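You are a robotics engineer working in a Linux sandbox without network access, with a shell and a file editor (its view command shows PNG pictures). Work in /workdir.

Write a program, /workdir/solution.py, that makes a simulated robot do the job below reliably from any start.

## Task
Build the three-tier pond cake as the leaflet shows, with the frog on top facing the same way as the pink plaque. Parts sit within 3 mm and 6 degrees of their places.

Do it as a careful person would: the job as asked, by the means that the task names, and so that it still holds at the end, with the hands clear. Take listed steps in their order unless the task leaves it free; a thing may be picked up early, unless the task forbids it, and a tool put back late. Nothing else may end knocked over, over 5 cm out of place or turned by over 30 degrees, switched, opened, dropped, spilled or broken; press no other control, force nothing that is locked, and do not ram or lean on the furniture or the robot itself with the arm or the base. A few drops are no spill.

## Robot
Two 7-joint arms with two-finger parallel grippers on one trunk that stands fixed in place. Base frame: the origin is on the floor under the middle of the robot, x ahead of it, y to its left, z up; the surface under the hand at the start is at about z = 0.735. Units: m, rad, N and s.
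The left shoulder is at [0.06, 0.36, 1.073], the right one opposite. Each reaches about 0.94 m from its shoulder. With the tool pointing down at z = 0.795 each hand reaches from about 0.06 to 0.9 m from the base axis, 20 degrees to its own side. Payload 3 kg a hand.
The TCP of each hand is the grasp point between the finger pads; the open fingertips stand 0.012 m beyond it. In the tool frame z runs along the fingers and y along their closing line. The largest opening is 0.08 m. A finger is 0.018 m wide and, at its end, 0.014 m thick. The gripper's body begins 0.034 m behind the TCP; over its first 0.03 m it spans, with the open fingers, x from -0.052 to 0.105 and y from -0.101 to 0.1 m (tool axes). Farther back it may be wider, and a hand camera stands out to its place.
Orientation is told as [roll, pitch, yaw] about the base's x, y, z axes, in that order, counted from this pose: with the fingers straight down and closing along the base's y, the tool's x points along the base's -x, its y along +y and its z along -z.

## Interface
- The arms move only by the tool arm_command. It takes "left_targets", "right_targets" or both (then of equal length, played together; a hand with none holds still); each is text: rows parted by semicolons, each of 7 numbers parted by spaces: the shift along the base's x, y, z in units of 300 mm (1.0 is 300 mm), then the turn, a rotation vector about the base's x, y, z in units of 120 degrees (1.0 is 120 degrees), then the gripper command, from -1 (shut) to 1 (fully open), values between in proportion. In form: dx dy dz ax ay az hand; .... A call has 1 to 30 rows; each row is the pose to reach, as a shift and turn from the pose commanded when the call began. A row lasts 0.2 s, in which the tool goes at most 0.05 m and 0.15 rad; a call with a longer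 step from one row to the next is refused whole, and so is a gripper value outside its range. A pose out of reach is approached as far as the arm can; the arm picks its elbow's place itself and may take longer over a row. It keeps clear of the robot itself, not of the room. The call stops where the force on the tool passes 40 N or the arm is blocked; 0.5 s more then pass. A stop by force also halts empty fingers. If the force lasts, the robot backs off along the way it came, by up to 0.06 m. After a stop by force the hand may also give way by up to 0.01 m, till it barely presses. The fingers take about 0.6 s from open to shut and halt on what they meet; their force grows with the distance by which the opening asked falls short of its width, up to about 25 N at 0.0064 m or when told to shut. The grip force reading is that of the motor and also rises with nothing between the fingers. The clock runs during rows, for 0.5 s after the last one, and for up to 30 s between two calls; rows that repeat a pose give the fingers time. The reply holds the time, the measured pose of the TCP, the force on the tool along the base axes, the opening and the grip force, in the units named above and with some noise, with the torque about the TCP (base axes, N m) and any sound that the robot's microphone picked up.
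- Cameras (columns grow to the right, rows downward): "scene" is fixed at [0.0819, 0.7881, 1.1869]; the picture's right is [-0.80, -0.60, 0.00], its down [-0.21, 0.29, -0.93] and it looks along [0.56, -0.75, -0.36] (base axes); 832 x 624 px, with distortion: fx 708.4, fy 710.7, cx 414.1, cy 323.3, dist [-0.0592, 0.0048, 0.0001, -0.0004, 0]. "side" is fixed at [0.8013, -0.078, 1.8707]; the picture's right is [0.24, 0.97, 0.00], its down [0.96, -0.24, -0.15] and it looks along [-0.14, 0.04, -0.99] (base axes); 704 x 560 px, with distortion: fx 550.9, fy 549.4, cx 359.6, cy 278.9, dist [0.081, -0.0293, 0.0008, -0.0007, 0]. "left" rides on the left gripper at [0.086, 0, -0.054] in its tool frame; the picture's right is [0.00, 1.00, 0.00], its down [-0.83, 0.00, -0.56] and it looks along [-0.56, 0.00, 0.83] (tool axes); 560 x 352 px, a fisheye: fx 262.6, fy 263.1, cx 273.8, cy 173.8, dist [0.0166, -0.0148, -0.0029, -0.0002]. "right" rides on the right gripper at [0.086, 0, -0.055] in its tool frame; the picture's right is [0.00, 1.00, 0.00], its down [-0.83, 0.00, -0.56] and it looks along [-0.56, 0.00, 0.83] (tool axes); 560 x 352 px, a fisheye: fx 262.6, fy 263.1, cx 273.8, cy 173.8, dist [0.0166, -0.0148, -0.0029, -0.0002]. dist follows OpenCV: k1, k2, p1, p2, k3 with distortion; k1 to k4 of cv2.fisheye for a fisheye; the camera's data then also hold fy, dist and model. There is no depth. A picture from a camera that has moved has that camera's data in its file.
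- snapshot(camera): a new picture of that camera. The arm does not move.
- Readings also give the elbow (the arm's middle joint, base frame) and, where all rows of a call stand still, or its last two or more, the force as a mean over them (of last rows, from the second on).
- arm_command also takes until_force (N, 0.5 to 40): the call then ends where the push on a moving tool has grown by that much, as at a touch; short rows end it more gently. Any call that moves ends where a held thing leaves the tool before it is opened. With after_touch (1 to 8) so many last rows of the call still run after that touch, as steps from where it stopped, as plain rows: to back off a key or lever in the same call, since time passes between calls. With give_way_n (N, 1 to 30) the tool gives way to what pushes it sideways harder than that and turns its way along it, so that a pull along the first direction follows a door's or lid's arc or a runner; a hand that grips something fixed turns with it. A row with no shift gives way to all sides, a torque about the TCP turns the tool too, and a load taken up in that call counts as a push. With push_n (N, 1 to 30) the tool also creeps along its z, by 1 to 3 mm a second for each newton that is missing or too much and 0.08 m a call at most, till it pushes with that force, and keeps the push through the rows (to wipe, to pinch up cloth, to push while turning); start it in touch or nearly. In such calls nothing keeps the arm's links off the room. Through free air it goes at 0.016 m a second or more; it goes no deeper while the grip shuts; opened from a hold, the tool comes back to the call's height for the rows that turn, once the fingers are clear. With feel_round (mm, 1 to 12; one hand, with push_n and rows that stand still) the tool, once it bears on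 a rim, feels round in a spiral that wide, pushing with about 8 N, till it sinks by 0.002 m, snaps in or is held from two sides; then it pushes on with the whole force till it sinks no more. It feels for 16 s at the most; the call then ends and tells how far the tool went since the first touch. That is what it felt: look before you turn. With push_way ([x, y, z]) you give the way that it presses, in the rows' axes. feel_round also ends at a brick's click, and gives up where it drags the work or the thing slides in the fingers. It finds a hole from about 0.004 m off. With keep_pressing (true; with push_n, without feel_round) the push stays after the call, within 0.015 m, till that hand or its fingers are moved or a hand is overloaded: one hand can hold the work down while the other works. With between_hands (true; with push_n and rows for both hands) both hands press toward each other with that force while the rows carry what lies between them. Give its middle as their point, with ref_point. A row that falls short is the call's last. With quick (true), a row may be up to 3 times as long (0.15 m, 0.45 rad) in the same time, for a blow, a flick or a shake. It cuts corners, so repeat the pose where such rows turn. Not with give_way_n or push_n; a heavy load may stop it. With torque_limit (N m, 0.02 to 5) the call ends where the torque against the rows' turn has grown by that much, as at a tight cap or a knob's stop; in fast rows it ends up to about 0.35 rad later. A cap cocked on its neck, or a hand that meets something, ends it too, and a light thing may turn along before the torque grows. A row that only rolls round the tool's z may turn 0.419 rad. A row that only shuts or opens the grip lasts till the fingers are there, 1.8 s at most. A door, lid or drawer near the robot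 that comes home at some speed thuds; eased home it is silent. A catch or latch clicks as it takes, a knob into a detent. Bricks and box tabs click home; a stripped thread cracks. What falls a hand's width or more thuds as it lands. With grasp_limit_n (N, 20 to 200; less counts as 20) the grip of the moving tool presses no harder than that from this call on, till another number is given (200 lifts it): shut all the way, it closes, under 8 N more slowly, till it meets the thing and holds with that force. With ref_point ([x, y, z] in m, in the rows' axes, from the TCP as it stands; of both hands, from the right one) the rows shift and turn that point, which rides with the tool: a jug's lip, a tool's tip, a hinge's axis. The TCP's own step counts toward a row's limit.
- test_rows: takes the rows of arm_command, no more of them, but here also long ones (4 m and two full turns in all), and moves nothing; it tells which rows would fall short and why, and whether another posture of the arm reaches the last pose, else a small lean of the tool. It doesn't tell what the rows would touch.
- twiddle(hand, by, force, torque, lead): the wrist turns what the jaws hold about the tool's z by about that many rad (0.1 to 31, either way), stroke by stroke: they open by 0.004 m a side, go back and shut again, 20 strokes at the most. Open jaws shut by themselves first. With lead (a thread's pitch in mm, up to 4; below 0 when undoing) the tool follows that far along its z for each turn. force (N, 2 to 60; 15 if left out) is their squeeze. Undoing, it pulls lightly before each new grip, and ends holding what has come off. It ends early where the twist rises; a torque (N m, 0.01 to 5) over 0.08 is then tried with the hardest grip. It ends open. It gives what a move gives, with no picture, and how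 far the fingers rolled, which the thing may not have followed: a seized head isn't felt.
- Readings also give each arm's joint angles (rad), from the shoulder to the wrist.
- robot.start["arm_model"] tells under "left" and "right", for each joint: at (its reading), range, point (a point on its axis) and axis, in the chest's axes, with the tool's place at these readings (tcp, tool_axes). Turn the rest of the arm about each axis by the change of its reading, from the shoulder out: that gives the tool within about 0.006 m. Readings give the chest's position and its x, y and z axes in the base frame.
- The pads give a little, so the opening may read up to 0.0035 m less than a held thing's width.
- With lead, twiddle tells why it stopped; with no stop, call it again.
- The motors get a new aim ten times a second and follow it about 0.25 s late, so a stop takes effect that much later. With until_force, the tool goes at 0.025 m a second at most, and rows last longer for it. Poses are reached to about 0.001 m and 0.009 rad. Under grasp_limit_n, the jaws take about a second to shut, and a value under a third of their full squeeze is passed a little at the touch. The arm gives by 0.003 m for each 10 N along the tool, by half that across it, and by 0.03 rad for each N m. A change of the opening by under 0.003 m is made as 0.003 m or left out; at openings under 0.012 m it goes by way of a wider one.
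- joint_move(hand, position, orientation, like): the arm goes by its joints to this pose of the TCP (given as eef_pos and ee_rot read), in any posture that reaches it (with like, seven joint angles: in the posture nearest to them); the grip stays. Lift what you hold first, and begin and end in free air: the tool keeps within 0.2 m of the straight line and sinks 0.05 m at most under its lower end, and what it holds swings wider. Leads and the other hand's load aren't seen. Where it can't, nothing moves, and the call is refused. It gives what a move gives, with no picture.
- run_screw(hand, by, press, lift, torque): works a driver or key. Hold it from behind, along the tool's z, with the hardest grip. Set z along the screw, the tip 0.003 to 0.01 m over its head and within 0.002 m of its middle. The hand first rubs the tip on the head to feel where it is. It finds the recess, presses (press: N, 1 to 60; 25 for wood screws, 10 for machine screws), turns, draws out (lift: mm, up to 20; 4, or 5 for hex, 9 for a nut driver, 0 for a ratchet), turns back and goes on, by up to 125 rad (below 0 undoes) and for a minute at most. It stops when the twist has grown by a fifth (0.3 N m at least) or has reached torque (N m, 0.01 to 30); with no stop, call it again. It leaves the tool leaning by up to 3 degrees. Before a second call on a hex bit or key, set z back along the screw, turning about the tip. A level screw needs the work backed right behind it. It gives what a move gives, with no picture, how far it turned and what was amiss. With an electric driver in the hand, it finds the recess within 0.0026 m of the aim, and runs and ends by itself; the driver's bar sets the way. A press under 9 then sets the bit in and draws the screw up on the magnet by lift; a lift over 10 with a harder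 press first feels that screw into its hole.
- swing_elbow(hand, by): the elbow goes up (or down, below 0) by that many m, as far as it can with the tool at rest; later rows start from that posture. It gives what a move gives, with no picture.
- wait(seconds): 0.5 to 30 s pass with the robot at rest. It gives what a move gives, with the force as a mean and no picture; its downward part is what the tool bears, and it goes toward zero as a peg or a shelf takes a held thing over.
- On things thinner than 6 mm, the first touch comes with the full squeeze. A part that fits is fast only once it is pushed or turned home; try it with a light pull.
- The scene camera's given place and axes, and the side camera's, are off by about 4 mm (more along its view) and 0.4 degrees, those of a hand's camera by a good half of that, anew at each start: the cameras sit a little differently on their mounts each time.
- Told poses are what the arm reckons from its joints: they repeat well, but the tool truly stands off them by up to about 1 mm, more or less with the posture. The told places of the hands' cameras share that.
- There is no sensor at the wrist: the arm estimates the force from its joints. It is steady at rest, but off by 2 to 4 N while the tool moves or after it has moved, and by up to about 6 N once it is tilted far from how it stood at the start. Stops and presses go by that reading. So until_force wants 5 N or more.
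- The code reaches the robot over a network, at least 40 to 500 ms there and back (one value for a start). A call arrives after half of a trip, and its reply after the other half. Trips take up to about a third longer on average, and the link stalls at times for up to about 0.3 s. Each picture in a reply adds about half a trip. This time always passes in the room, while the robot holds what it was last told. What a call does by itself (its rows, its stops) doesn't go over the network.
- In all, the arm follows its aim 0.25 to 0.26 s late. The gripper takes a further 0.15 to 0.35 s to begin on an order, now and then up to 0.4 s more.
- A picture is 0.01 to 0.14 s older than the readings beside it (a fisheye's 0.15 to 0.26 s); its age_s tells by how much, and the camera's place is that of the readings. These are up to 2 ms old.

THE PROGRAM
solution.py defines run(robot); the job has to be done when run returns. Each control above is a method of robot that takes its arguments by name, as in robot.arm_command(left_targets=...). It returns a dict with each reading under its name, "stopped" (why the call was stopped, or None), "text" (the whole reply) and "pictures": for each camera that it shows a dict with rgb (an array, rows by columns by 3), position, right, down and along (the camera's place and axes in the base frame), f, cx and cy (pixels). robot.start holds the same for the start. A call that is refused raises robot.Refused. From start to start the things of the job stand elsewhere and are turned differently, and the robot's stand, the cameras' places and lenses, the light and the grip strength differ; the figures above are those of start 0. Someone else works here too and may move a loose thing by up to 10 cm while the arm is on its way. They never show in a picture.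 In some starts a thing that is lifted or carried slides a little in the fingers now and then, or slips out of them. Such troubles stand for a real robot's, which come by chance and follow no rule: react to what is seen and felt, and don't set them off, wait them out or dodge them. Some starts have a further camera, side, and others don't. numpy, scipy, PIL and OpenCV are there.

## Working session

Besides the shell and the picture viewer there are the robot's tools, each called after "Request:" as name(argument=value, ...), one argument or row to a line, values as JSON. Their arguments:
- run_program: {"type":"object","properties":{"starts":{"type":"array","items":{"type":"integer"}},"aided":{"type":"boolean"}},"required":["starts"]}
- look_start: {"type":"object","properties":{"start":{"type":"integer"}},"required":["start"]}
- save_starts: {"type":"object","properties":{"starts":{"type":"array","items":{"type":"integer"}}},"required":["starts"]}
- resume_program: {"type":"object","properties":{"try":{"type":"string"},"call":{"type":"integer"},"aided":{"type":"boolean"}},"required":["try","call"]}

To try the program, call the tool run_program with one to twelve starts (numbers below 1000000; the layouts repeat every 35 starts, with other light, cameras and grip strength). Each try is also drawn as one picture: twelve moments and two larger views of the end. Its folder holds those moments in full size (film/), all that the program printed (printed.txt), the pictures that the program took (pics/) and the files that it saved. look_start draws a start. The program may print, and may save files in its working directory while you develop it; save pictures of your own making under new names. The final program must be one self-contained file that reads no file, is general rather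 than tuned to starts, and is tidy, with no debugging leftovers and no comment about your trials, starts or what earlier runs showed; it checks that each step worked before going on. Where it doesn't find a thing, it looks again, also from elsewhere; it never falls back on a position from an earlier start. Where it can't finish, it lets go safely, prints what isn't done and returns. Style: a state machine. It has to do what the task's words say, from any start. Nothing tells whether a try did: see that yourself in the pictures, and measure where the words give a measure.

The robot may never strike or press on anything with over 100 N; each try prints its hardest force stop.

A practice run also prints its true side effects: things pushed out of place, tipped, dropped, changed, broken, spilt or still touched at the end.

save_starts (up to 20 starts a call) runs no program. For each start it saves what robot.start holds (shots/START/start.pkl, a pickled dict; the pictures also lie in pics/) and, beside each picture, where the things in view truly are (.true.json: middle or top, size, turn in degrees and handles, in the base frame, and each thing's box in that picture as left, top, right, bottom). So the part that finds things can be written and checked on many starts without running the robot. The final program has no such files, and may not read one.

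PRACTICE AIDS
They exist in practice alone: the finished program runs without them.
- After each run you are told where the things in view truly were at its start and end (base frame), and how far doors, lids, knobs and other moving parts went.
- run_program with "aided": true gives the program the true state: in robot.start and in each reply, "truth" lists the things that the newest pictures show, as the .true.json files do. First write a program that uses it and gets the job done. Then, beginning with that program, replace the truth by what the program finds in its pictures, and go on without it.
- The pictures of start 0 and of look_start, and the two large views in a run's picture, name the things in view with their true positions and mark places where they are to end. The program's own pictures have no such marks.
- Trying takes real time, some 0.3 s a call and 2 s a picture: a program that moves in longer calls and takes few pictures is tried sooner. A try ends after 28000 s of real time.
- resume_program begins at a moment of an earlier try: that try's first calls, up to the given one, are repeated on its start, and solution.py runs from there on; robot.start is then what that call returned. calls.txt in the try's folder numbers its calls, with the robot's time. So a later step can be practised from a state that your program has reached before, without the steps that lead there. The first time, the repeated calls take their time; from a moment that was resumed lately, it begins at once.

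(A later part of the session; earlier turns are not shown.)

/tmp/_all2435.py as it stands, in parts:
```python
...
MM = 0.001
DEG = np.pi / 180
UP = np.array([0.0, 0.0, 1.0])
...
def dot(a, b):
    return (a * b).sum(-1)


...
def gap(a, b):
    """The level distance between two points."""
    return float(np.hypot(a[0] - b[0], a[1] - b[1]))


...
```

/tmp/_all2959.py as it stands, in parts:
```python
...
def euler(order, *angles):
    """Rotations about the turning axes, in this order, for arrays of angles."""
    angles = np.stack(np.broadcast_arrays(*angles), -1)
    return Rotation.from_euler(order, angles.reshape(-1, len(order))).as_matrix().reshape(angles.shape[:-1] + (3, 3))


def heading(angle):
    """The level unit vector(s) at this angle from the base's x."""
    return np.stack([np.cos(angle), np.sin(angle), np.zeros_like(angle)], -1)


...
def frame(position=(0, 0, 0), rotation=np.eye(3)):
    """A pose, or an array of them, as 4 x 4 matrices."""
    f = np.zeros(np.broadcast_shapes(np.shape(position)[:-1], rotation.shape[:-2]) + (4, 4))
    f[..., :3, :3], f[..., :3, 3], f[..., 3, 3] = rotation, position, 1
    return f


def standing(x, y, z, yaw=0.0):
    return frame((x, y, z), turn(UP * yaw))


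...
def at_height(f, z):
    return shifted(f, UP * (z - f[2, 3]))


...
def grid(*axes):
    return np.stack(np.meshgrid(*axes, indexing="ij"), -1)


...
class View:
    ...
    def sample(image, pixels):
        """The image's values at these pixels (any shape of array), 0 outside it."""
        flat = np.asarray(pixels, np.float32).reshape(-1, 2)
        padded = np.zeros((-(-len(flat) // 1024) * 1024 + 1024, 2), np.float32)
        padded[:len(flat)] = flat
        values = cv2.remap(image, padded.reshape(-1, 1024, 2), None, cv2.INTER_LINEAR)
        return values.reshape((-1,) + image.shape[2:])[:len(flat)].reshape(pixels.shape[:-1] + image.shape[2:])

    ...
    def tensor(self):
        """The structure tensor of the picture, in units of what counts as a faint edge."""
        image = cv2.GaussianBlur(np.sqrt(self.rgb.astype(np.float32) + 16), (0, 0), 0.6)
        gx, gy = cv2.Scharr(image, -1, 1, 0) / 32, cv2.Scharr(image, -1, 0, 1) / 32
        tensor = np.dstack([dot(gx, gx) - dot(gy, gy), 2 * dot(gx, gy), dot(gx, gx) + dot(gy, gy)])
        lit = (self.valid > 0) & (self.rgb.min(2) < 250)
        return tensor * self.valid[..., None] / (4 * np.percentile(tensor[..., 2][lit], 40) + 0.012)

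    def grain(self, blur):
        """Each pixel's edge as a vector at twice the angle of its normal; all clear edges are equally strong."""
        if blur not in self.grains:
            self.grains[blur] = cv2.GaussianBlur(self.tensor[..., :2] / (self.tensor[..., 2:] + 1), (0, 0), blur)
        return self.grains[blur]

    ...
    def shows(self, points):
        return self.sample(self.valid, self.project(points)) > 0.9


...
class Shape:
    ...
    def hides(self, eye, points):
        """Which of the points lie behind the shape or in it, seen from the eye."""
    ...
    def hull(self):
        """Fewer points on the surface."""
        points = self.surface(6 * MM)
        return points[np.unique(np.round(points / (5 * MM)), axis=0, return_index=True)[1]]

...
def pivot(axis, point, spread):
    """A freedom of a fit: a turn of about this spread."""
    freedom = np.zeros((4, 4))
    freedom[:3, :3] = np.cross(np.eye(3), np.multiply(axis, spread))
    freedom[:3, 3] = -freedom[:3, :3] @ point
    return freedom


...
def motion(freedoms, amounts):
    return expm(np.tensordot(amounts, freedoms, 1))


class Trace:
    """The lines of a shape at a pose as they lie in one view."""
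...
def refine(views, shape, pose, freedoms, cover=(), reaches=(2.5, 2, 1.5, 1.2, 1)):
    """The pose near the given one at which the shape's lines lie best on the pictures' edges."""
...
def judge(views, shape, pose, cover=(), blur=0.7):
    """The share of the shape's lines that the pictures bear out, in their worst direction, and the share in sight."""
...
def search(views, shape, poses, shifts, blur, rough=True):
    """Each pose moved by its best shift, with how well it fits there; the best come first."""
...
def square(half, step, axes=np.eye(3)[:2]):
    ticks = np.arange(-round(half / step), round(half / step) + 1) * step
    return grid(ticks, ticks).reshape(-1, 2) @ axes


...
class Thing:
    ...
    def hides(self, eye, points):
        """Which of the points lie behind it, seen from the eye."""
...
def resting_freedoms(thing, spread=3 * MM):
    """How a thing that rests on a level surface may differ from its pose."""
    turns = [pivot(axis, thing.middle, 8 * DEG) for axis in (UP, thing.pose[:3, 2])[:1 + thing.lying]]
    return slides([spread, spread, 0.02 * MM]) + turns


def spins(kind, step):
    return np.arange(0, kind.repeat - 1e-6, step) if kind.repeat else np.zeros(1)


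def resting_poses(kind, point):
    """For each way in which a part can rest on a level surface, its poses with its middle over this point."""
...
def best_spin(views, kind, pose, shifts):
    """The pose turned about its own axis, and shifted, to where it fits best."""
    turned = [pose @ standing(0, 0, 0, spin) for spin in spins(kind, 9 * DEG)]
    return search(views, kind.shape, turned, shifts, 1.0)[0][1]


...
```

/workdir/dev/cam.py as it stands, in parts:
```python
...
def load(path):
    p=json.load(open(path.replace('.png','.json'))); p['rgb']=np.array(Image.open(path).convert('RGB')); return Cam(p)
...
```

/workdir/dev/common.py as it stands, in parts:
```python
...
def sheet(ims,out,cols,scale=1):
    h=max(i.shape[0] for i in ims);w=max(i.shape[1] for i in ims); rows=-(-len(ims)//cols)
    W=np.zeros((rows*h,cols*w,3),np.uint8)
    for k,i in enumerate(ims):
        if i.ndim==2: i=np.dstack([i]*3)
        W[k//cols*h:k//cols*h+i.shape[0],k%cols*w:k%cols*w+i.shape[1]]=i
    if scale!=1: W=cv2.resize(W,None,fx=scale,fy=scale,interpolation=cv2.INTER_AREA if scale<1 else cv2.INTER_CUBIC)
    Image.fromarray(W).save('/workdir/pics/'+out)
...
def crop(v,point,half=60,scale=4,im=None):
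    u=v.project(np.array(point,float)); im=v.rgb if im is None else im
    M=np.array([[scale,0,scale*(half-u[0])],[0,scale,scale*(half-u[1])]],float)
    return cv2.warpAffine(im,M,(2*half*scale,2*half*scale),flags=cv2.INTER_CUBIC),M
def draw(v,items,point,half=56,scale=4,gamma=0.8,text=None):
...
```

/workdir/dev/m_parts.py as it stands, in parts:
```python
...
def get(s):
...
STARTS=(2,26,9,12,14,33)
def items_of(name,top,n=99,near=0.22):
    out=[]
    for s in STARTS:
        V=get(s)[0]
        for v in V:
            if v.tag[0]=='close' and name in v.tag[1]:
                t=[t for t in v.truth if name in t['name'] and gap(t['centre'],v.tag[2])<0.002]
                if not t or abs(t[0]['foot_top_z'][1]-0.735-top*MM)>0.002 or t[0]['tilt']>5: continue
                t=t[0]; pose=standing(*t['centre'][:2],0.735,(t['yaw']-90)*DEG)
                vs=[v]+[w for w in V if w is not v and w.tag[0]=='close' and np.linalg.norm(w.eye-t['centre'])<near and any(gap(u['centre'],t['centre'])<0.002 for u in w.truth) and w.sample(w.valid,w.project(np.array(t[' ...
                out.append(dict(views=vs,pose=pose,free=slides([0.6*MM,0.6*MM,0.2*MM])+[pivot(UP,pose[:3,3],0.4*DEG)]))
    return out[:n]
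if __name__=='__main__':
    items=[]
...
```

View /workdir/pics/o.png

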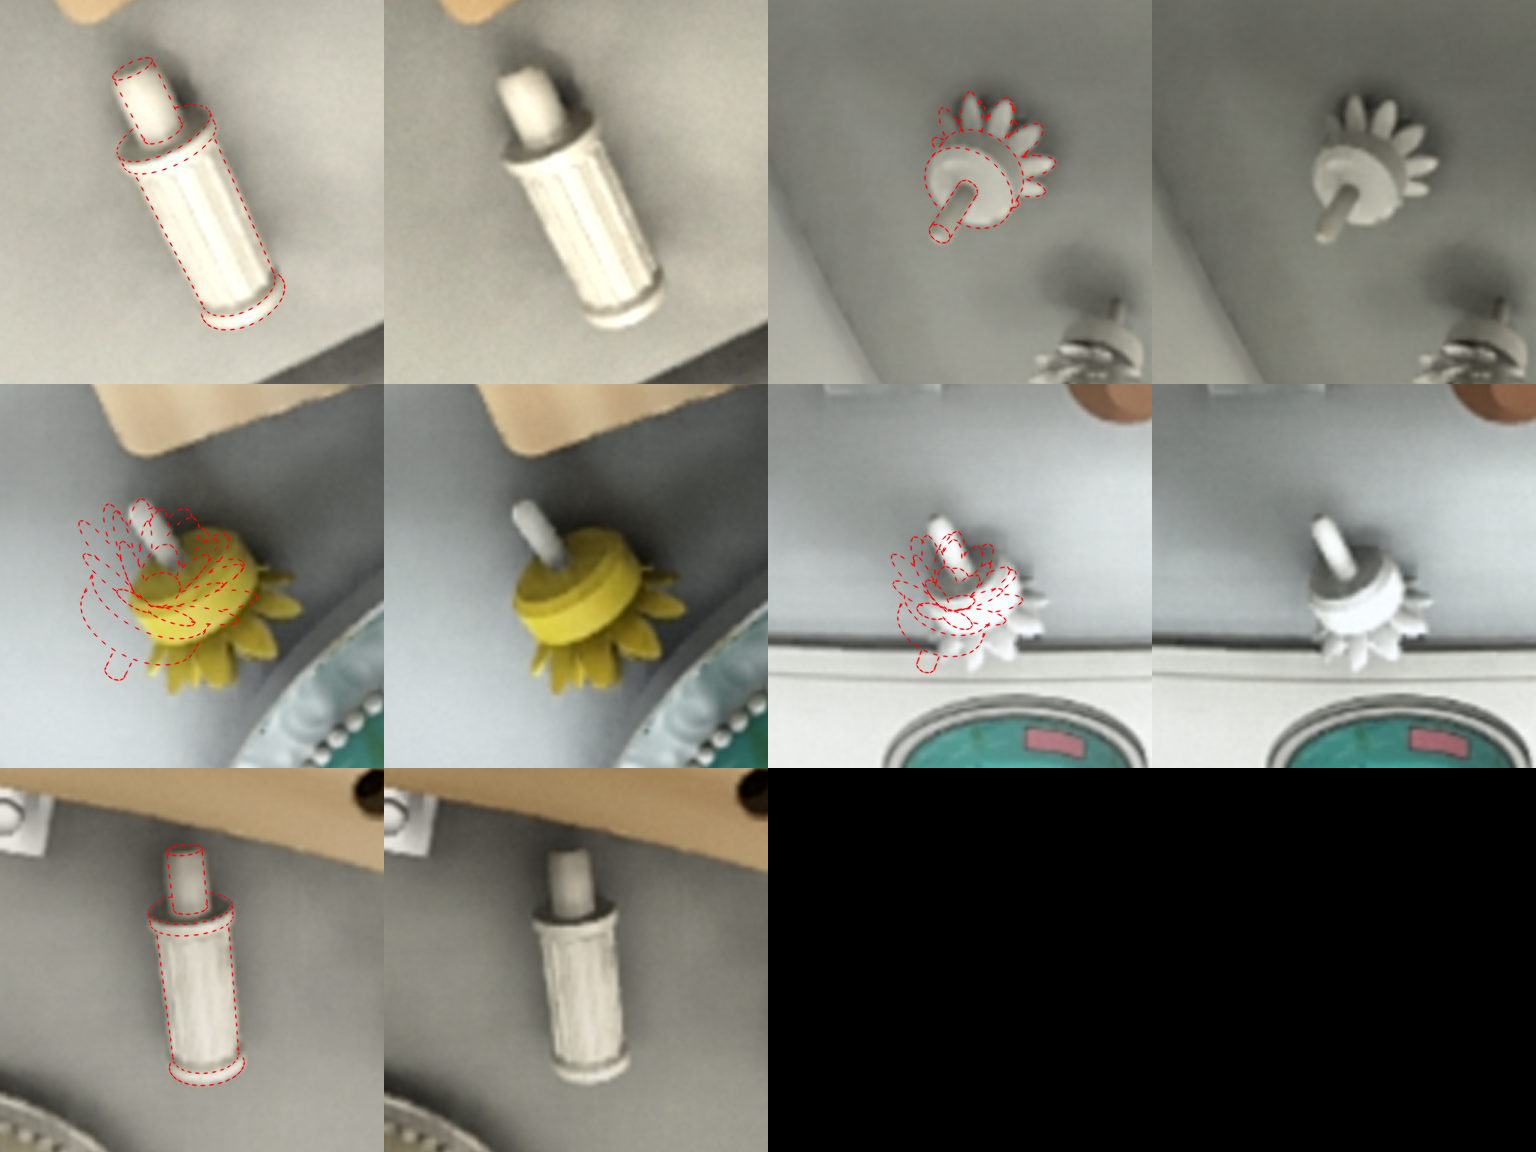

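```bash
cd /workdir/dev; cat > t_dbg2.py <<'E'
from m_parts import *
NAME={'cake pillar':PILLAR,'lily pad':LILY_PAD,'middle cake tier':MIDDLE_TIER,'pink sugar lily':PINK_LILY,'small cake tier':SMALL_TIER,'sugar frog':FROG,'white sugar lily':WHITE_LILY,'yellow sugar lily':YELLOW_LILY}
V,L,fit,pose,M=get(14)
ims=[]
for v in V:
    if v.tag[0]!='close': continue
    t=[t for t in v.truth if gap(t['centre'],v.tag[2])<0.003]
    if not t or t[0]['tilt']<5: continue
    t=t[0]; kind=NAME[t['name']]; c=np.array(t['centre']); res=[]
    way=list(resting_poses(kind,np.r_[c[:2],0.735]))[1]
    for q,p in search([v],kind.shape,way,square(0.016,2*MM),1.2):
        p=best_spin([v],kind,p,square(2*MM,1*MM)); p=refine([v],kind.shape,p,resting_freedoms(Thing(kind,p)))
        res.append((judge([v],kind.shape,p).quality,q,p))
    print([(round(float(a),2),round(float(b),2),int(np.degrees(np.arctan2(p[1,2],p[0,2])))) for a,b,p in res])
    g=v.grain(0.7); gi=np.dstack([0.5+0.5*g[...,0],0.5+0.5*g[...,1],np.hypot(g[...,0],g[...,1])])
    a=(t['yaw']+90)*DEG if 'yellow' in kind.name else 20*DEG
    p=frame(np.r_[c[:2],0.735+kind.width/2]-heading(np.array(a))*0.019,euler('ZY',a,np.pi/2))
    p=search([v],kind.shape,[frame(p[:3,3],euler('ZYZ',a+d*DEG,np.pi/2,s*DEG)) for d in range(-20,21,5) for s in range(0,36,6)],square(0.008,1*MM),0.7,False)
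    print(p[0][0],np.degrees(np.arctan2(p[0][1][1,2],p[0][1][0,2])))
    ims+=[draw(v,[(kind.shape,max(res,key=lambda r:r[0])[2])],c,50,5),draw(v,[(kind.shape,p[0][1])],c,50,5),crop(v,c,50,5,(gi*255).astype(np.uint8))[0]]
sheet(ims,'o.png',3)
E
python t_dbg2.py
```

```text
[(0.16, 0.2, -121), (0.16, 0.2, -16), (0.19, 0.2, -134), (0.16, 0.19, -121), (0.39, 0.19, 99), (0.12, 0.19, 150), (0.16, 0.18, -16), (0.12, 0.18, -134), (0.09, 0.17, -153), (0.09, 0.17, 135), (0.39, 0.17, 99), (0.17, 0.17, -145), (0.18, 0.16, -107), (0.13, 0.16, 1), (0.1, 0.16, 0), (0.15, 0.15, -165), (0.18, 0.15, -107), (0.11, 0.15, -30), (0.12, 0.15, 136), (0.12, 0.15, 150), (0.09, 0.15, -45), (0.1, 0.15, -89), (0.11, 0.14, 178), (0.11, 0.14, -60), (0.11, 0.14, -30), (0.32, 0.14, 98), (0.09, 0.14, 163), (0.12, 0.13, 161), (0.13, 0.13, -176), (0.09, 0.13, -45), (0.15, 0.13, -165), (0.11, 0.13, -60), (0.13, 0.13, -76), (0.14, 0.13, -91), (0.06, 0.13, 15), (0.03, 0.12, 118), (-0.02, 0.11, 16), (0.12, 0.11, -75), (0.07, 0.11, 30), (0.31, 0.11, 98), (0.03, 0.1, 118), (0.01, 0.1, 30), (0.13, 0.09, 43), (0.06, 0.09, 75), (-0.02, 0.08, 48), (0.06, 0.07, 59), (0.04, 0.07, 58), (0.06, 0.07, 79)]
0.43157952869758487 100.0
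[(0.25, 0.24, 164), (0.18, 0.24, -178), (0.2, 0.22, -109), (0.11, 0.22, -74), (0.23, 0.22, -89), (0.23, 0.22, -89), (0.2, 0.22, -177), (0.25, 0.21, 164), (0.21, 0.21, -166), (0.15, 0.2, -121), (0.14, 0.2, -120), (0.19, 0.2, -74), (0.21, 0.2, -166), (0.19, 0.2, 146), (0.16, 0.2, -102), (0.13, 0.19, -131), (0.19, 0.19, 146), (0.16, 0.19, -133), (0.17, 0.18, -150), (0.17, 0.17, -150), (0.26, 0.16, 23), (0.24, 0.15, 21), (-0.02, 0.15, 102), (0.18, 0.15, 139), (0.04, 0.14, 118), (0.01, 0.14, 46), (0.25, 0.14, 24), (-0.03, 0.14, 61), (0.04, 0.13, 118), (-0.03, 0.13, 61), (0.05, 0.13, 129), (-0.02, 0.13, 101), (0.12, 0.13, -58), (0.24, 0.12, 21), (0.12, 0.12, -58), (0.14, 0.12, -28), (-0.04, 0.11, -4), (0.01, 0.11, 46), (0.13, 0.11, -16), (0.01, 0.11, 76), (0.07, 0.11, -43), (-0.1, 0.1, 94), (0.07, 0.1, -28), (0.07, 0.09, -43), (0.01, 0.09, -2), (0.01, 0.09, 87), (0.13, 0.09, -16), (0.01, 0.08, 76)]
0.28008683517770583 20.0
```

View /workdir/pics/o.png

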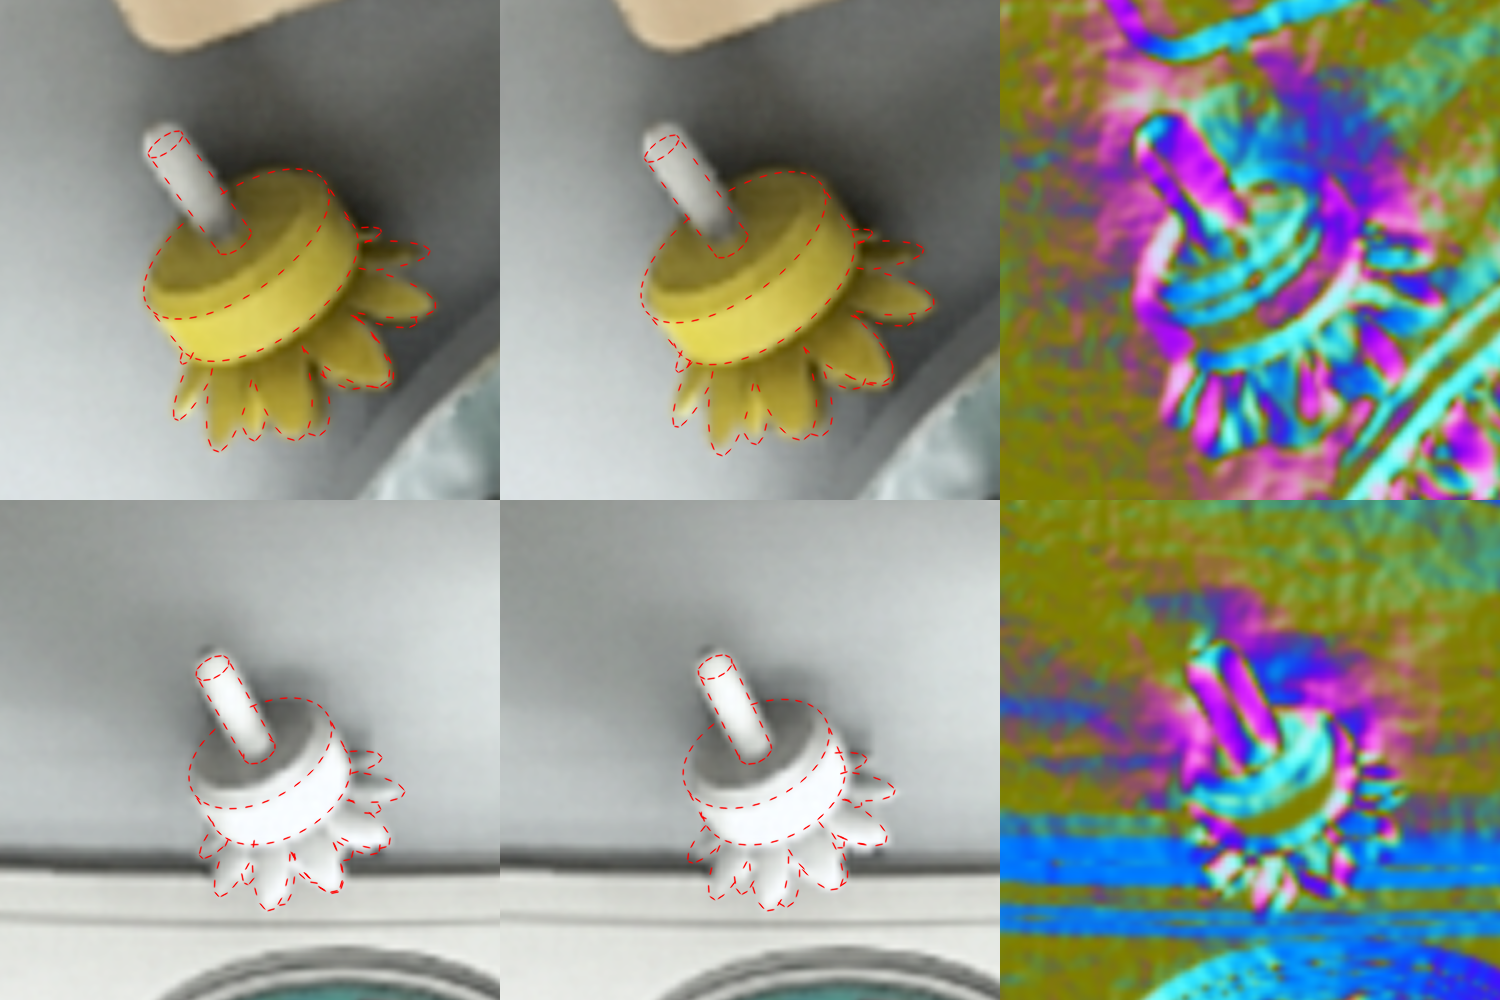

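```bash
cd /workdir/dev; cat > bench.py <<'E'
from m_parts import *
NAME={'cake pillar':PILLAR,'lily pad':LILY_PAD,'middle cake tier':MIDDLE_TIER,'pink sugar lily':PINK_LILY,'small cake tier':SMALL_TIER,'sugar frog':FROG,'white sugar lily':WHITE_LILY,'yellow sugar lily':YELLOW_LILY}
def true_pose(t,kind):
    h=kind.shape.hull[:,2].max() if kind is not WHITE_LILY else 0.037
    R=euler('ZY',(t['yaw']+90)*DEG,t['tilt']*DEG) if t['tilt']>5 else euler('Z',(t['yaw']-90)*DEG)
    p=frame(np.array(t['centre'])-R[:,2]*h/2,R)
    z={0:t['foot_top_z'][0],90:0.735+kind.width/2,180:0.735+kind.body[1]}[int(round(t['tilt']/90)*90)]
    return at_height(p,z)
def cases(kinds,near=0.22):
    out=[]
    for s in STARTS:
        V=get(s)[0]; T=[]
        for v in V:
            for t in v.truth:
                if t['name'] in NAME and not any(gap(t['centre'],u['centre'])<0.003 for u in T): T.append(t)
        for v in V:
            if v.tag[0]!='close': continue
            for t in T:
                kind=NAME[t['name']]; c=np.array(t['centre'])
                if kind in kinds and np.linalg.norm(v.eye-c)<near and v.shows(c+square(0.02,0.02)).all() and not Thing(CAKE,get(s)[2]).hides(v.eye,c[None])[0]:
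                    out.append((s,v,kind,true_pose(t,kind),t))
    return out
def thin(self,blur,k=1.0,wide=3.0,sub=1.0):
    key=(blur,k,wide,sub)
    if key not in self.grains:
        T=self.tensor; e=T[...,2]
        ang=0.5*np.arctan2(T[...,1],T[...,0]); d=np.dstack([np.cos(ang),np.sin(ang)]).astype(np.float32)*1.3
        px=grid(np.arange(e.shape[1]),np.arange(e.shape[0])).swapaxes(0,1).astype(np.float32)
        m=np.sqrt(e); side=np.maximum(cv2.remap(m,px+d,None,cv2.INTER_LINEAR),0)+cv2.remap(m,px-d,None,cv2.INTER_LINEAR)
        ridge=np.maximum(m-side/2,0)
        w=ridge/(0.25*m+0.5*k)
        g=T[...,:2]/(np.hypot(T[...,0],T[...,1])+1e-6)[...,None]*np.minimum(w,1)[...,None]
        self.grains[key]=(cv2.GaussianBlur(g,(0,0),blur)-sub*cv2.GaussianBlur(g,(0,0),wide))*2
    return self.grains[key]
def dog(self,blur,wide=3.0,sub=1.0,c=1):
    key=('d',blur,wide,sub,c)
    if key not in self.grains:
        g=self.tensor[...,:2]/(self.tensor[...,2:]+c)
        self.grains[key]=(cv2.GaussianBlur(g,(0,0),blur)-sub*cv2.GaussianBlur(g,(0,0),wide))*2
    return self.grains[key]
def div(self,blur,wide=3.0,sub=1.0,c=1,s=2):
    key=('v',blur,wide,sub,c,s)
    if key not in self.grains:
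        g=self.tensor[...,:2]/(0.5*self.tensor[...,2]+cv2.GaussianBlur(self.tensor[...,2],(0,0),s)+c)[...,None]
        self.grains[key]=(cv2.GaussianBlur(g,(0,0),blur)-sub*cv2.GaussianBlur(g,(0,0),wide))*3
    return self.grains[key]
if __name__=='__main__':
    C=cases([WHITE_LILY,PINK_LILY,YELLOW_LILY,PILLAR,FROG]); rng=np.random.default_rng(0)
    C=[c for c in C if c[2] in(WHITE_LILY,FROG) or c[4]['tilt']>5 or rng.random()<0.15]; print(len(C))
    out=[]
    for s,v,kind,p,t in C:
        ax=p[:3,2]
        ds=range(-10,11,5) if t['tilt']==90 else [0]
        p=search([v],kind.shape,[motion([pivot(UP,p[:3,3]+ax*0.02,DEG)],[d])@p@standing(0,0,0,a) for d in ds for a in (spins(kind,6*DEG)[:6] if kind is not FROG else [0])],square(0.004,0.7*MM),0.7,False)[0][1]
        p=best_spin([v],kind,p,square(1*MM,0.5*MM)); p=refine([v],kind.shape,p,resting_freedoms(Thing(kind,p)))
        F=[]
        spots=[np.r_[t['centre'][:2],0.735]]
        for sp in spots:
            for way in resting_poses(kind,sp):
                for q,f in search([v],kind.shape,way,square(0.016,2*MM),1.2)[:10]:
                    if f[:3,2]@ax>0.9 and gap(f[:3,3],p[:3,3])<0.008: continue
                    f=best_spin([v],kind,f,square(2*MM,1*MM)); f=refine([v],kind.shape,f,resting_freedoms(Thing(kind,f)))
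                    if f[:3,2]@ax>0.9 and gap(f[:3,3],p[:3,3])<0.008: continue
                    F.append(f)
        out.append((s,v.call,kind.name,t['tilt'],p,F))
        v.grains={}
    pickle.dump(out,open('/tmp/bench.pkl','wb'))
E
time python bench.py; cat > bench2.py <<'E'
from bench import *
B=pickle.load(open('/tmp/bench.pkl','rb')); K={k.name:k for k in PARTS}
M={'cur':lambda v:dog(v,0.7,3,0)/2,'dog':lambda v:dog(v,0.5,2.5),'dog4':lambda v:dog(v,0.5,2.5,1,4),'dog.5':lambda v:dog(v,0.5,3,0.6,3),'div':lambda v:div(v,0.5,3,1),'div.5':lambda v:div(v,0.5,3,0.5),'div0':lambda v:div(v,0.5,3,0),'thin0':lambda v:thin(v,0.6,1,3,0),'thin':lambda v:thin(v,0.6,1,3,1),'thin.5':lambda v:thin(v,0.6,1,3,0.5),'think.5':lambda v:thin(v,0.6,0.5,3,0.7)}
R={}
for s,call,name,tilt,p,F in B:
    v=[v for v in get(s)[0] if v.call==call][0]; T=[Trace(v,K[name].shape,q) for q in [p]+F]
    for m,f in M.items():
        g=f(v); sc=[]
        for t in T:
            borne=dot(v.sample(g,t.pixels),t.doubled); D=heading(np.arange(8)*np.pi/8)[:,:2]; w=t.lengths[:,None]*(t.normals@D.T)**2
            sc.append(((borne@w/(w.sum(0)+1)).min(),borne@t.lengths/t.lengths.sum()))
        sc=np.array(sc)
        for j,n in enumerate(('min','mean')): R.setdefault((name if 'white' in name or 'lily' not in name else 'lily',m,n),[]).append((sc[0,j],sc[1:,j].max()))
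    v.grains={}
for k,r in sorted(R.items()):
    r=np.array(r); print(k,len(r),'true',np.round(np.percentile(r[:,0],[5,20,50])*100),'false',np.round(np.percentile(r[:,1],[50,90,100])*100),'ratio',np.round(np.percentile(r[:,0]/r[:,1],[0,10,25,50])*10))
E
python bench2.py
```

```text
54
('frog', 'cur', 'mean') 7 true [49. 50. 53.] false [34. 36. 38.] ratio [14. 15. 15. 16.]
('frog', 'cur', 'min') 7 true [41. 43. 45.] false [30. 32. 33.] ratio [13. 13. 15. 16.]
('frog', 'div', 'mean') 7 true [80. 84. 93.] false [43. 48. 49.] ratio [20. 21. 21. 23.]
('frog', 'div', 'min') 7 true [64. 68. 76.] false [30. 35. 39.] ratio [22. 23. 23. 26.]
('frog', 'div.5', 'mean') 7 true [106. 111. 123.] false [62. 68. 71.] ratio [19. 19. 19. 20.]
('frog', 'div.5', 'min') 7 true [ 87.  93. 103.] false [48. 55. 58.] ratio [18. 18. 20. 22.]
('frog', 'div0', 'mean') 7 true [132. 137. 150.] false [82. 88. 93.] ratio [16. 17. 18. 18.]
('frog', 'div0', 'min') 7 true [109. 115. 130.] false [67. 76. 76.] ratio [16. 17. 19. 19.]
('frog', 'dog', 'mean') 7 true [44. 47. 52.] false [25. 29. 30.] ratio [18. 18. 19. 21.]
('frog', 'dog', 'min') 7 true [36. 39. 43.] false [20. 23. 23.] ratio [18. 19. 21. 23.]
('frog', 'dog.5', 'mean') 7 true [69. 70. 74.] false [41. 46. 50.] ratio [18. 18. 18. 19.]
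('frog', 'dog.5', 'min') 7 true [57. 58. 63.] false [34. 40. 41.] ratio [16. 17. 18. 21.]
('frog', 'dog4', 'mean') 7 true [44. 46. 48.] false [24. 28. 28.] ratio [19. 19. 20. 22.]
('frog', 'dog4', 'min') 7 true [36. 38. 39.] false [18. 21. 22.] ratio [19. 20. 22. 25.]
('frog', 'thin', 'mean') 7 true [48. 53. 57.] false [25. 28. 28.] ratio [21. 22. 23. 24.]
('frog', 'thin', 'min') 7 true [40. 45. 49.] false [16. 19. 22.] ratio [28. 28. 29. 30.]
('frog', 'thin.5', 'mean') 7 true [60. 65. 69.] false [31. 36. 38.] ratio [19. 20. 22. 23.]
('frog', 'thin.5', 'min') 7 true [50. 56. 59.] false [22. 27. 29.] ratio [24. 24. 25. 26.]
('frog', 'thin0', 'mean') 7 true [72. 77. 82.] false [37. 45. 47.] ratio [18. 19. 21. 23.]
('frog', 'thin0', 'min') 7 true [59. 65. 72.] false [27. 36. 37.] ratio [22. 23. 23. 24.]
('frog', 'think.5', 'mean') 7 true [58. 63. 66.] false [30. 34. 35.] ratio [20. 21. 22. 23.]
('frog', 'think.5', 'min') 7 true [49. 54. 57.] false [21. 25. 27.] ratio [24. 25. 26. 27.]
('lily', 'cur', 'mean') 9 true [27. 34. 38.] false [24. 28. 29.] ratio [ 8. 14. 16. 16.]
('lily', 'cur', 'min') 9 true [22. 29. 32.] false [19. 23. 26.] ratio [ 7. 14. 16. 18.]
('lily', 'div', 'mean') 9 true [47. 64. 84.] false [28. 34. 37.] ratio [12. 20. 25. 28.]
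('lily', 'div', 'min') 9 true [38. 55. 75.] false [23. 31. 33.] ratio [10. 17. 26. 30.]
('lily', 'div.5', 'mean') 9 true [61. 80. 96.] false [40. 42. 42.] ratio [12. 21. 23. 25.]
('lily', 'div.5', 'min') 9 true [48. 69. 82.] false [32. 37. 38.] ratio [ 9. 20. 24. 27.]
('lily', 'div0', 'mean') 9 true [ 75.  96. 108.] false [52. 59. 60.] ratio [10. 18. 21. 22.]
('lily', 'div0', 'min') 9 true [58. 82. 89.] false [40. 49. 51.] ratio [ 9. 18. 21. 24.]
('lily', 'dog', 'mean') 9 true [31. 43. 51.] false [20. 26. 27.] ratio [11. 21. 24. 24.]
('lily', 'dog', 'min') 9 true [24. 39. 50.] false [16. 21. 23.] ratio [10. 20. 27. 28.]
('lily', 'dog.5', 'mean') 9 true [43. 57. 68.] false [29. 35. 35.] ratio [10. 18. 21. 24.]
('lily', 'dog.5', 'min') 9 true [35. 51. 59.] false [24. 30. 33.] ratio [ 8. 19. 22. 26.]
('lily', 'dog4', 'mean') 9 true [30. 42. 49.] false [18. 24. 24.] ratio [11. 22. 25. 27.]
('lily', 'dog4', 'min') 9 true [24. 37. 47.] false [13. 21. 21.] ratio [ 9. 21. 26. 30.]
('lily', 'thin', 'mean') 9 true [26. 35. 45.] false [14. 18. 19.] ratio [12. 21. 26. 32.]
('lily', 'thin', 'min') 9 true [20. 30. 40.] false [11. 15. 18.] ratio [ 9. 19. 27. 33.]
('lily', 'thin.5', 'mean') 9 true [34. 45. 54.] false [17. 20. 22.] ratio [13. 25. 29. 29.]
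('lily', 'thin.5', 'min') 9 true [24. 37. 45.] false [13. 16. 19.] ratio [10. 24. 28. 32.]
('lily', 'thin0', 'mean') 9 true [42. 54. 61.] false [21. 25. 30.] ratio [12. 23. 27. 28.]
('lily', 'thin0', 'min') 9 true [29. 44. 50.] false [16. 18. 19.] ratio [10. 26. 31. 36.]
('lily', 'think.5', 'mean') 9 true [32. 43. 52.] false [17. 20. 21.] ratio [13. 23. 26. 30.]
('lily', 'think.5', 'min') 9 true [23. 36. 44.] false [13. 17. 20.] ratio [10. 22. 27. 32.]
('pillar', 'cur', 'mean') 7 true [36. 63. 69.] false [38. 52. 56.] ratio [ 5. 11. 16. 18.]
('pillar', 'cur', 'min') 7 true [20. 56. 63.] false [32. 45. 47.] ratio [ 1. 10. 16. 20.]
('pillar', 'div', 'mean') 7 true [ 55.  96. 120.] false [45. 69. 71.] ratio [ 6. 10. 19. 27.]
('pillar', 'div', 'min') 7 true [ 44.  78. 110.] false [39. 56. 58.] ratio [ 6. 10. 19. 32.]
('pillar', 'div.5', 'mean') 7 true [ 75. 133. 164.] false [ 72.  97. 109.] ratio [ 5. 11. 17. 22.]
('pillar', 'div.5', 'min') 7 true [ 50. 111. 151.] false [54. 84. 89.] ratio [ 3. 10. 18. 27.]
('pillar', 'div0', 'mean') 7 true [ 96. 170. 198.] false [ 98. 129. 146.] ratio [ 5. 11. 17. 20.]
('pillar', 'div0', 'min') 7 true [ 55. 144. 192.] false [ 79. 115. 120.] ratio [ 2.  9. 17. 23.]
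('pillar', 'dog', 'mean') 7 true [31. 51. 60.] false [26. 35. 36.] ratio [ 6. 11. 17. 26.]
('pillar', 'dog', 'min') 7 true [29. 48. 57.] false [22. 33. 34.] ratio [ 7. 11. 18. 28.]
('pillar', 'dog.5', 'mean') 7 true [51. 88. 98.] false [48. 65. 70.] ratio [ 5. 11. 17. 21.]
('pillar', 'dog.5', 'min') 7 true [38. 79. 90.] false [38. 58. 60.] ratio [ 4. 10. 16. 24.]
('pillar', 'dog4', 'mean') 7 true [31. 53. 61.] false [24. 37. 38.] ratio [ 6. 11. 18. 25.]
('pillar', 'dog4', 'min') 7 true [27. 47. 56.] false [19. 32. 34.] ratio [ 6. 10. 17. 30.]
('pillar', 'thin', 'mean') 7 true [31. 53. 71.] false [23. 40. 40.] ratio [ 6. 10. 19. 31.]
('pillar', 'thin', 'min') 7 true [24. 42. 65.] false [20. 32. 34.] ratio [ 5.  9. 19. 36.]
('pillar', 'thin.5', 'mean') 7 true [41. 72. 89.] false [35. 54. 56.] ratio [ 5. 10. 17. 25.]
('pillar', 'thin.5', 'min') 7 true [28. 60. 86.] false [27. 46. 49.] ratio [ 3.  9. 17. 31.]
('pillar', 'thin0', 'mean') 7 true [ 51.  90. 108.] false [48. 69. 74.] ratio [ 5. 10. 16. 22.]
('pillar', 'thin0', 'min') 7 true [ 32.  78. 103.] false [38. 61. 64.] ratio [ 2.  9. 16. 26.]
('pillar', 'think.5', 'mean') 7 true [38. 66. 83.] false [31. 49. 51.] ratio [ 5. 10. 17. 27.]
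('pillar', 'think.5', 'min') 7 true [27. 54. 80.] false [24. 42. 45.] ratio [ 4.  9. 17. 34.]
('white lily', 'cur', 'mean') 31 true [20. 22. 26.] false [21. 24. 26.] ratio [ 9. 10. 10. 12.]
('white lily', 'cur', 'min') 31 true [12. 17. 22.] false [17. 21. 25.] ratio [ 5.  7. 10. 12.]
('white lily', 'div', 'mean') 31 true [43. 51. 60.] false [33. 37. 47.] ratio [11. 12. 16. 20.]
('white lily', 'div', 'min') 31 true [35. 46. 51.] false [25. 34. 38.] ratio [ 8. 13. 19. 21.]
('white lily', 'div.5', 'mean') 31 true [55. 59. 68.] false [39. 46. 56.] ratio [11. 13. 15. 18.]
('white lily', 'div.5', 'min') 31 true [40. 50. 61.] false [32. 38. 48.] ratio [ 8. 13. 16. 19.]
('white lily', 'div0', 'mean') 31 true [63. 66. 79.] false [50. 57. 64.] ratio [11. 12. 14. 15.]
('white lily', 'div0', 'min') 31 true [45. 50. 67.] false [42. 49. 57.] ratio [ 7. 11. 12. 17.]
('white lily', 'dog', 'mean') 31 true [31. 37. 45.] false [26. 30. 32.] ratio [10. 12. 14. 18.]
('white lily', 'dog', 'min') 31 true [25. 31. 37.] false [20. 26. 27.] ratio [ 9. 13. 16. 20.]
('white lily', 'dog.5', 'mean') 31 true [37. 42. 48.] false [31. 35. 40.] ratio [11. 12. 13. 16.]
('white lily', 'dog.5', 'min') 31 true [28. 35. 43.] false [24. 31. 35.] ratio [ 8. 11. 15. 17.]
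('white lily', 'dog4', 'mean') 31 true [29. 33. 40.] false [23. 27. 31.] ratio [11. 12. 15. 18.]
('white lily', 'dog4', 'min') 31 true [23. 29. 34.] false [18. 22. 26.] ratio [ 9. 14. 17. 22.]
('white lily', 'thin', 'mean') 31 true [25. 30. 33.] false [16. 20. 27.] ratio [12. 14. 18. 22.]
('white lily', 'thin', 'min') 31 true [21. 27. 30.] false [13. 18. 22.] ratio [ 9. 16. 21. 26.]
('white lily', 'thin.5', 'mean') 31 true [33. 35. 39.] false [20. 23. 29.] ratio [14. 15. 18. 23.]
('white lily', 'thin.5', 'min') 31 true [25. 31. 35.] false [14. 19. 26.] ratio [10. 17. 22. 25.]
('white lily', 'thin0', 'mean') 31 true [38. 41. 46.] false [22. 28. 32.] ratio [15. 16. 18. 22.]
('white lily', 'thin0', 'min') 31 true [28. 33. 40.] false [18. 23. 30.] ratio [12. 16. 21. 23.]
('white lily', 'think.5', 'mean') 31 true [31. 34. 38.] false [19. 22. 29.] ratio [13. 15. 18. 22.]
('white lily', 'think.5', 'min') 31 true [24. 30. 34.] false [14. 20. 25.] ratio [10. 17. 20. 25.]
real	0m25.227s
user	0m46.697s
sys	0m0.458s
```

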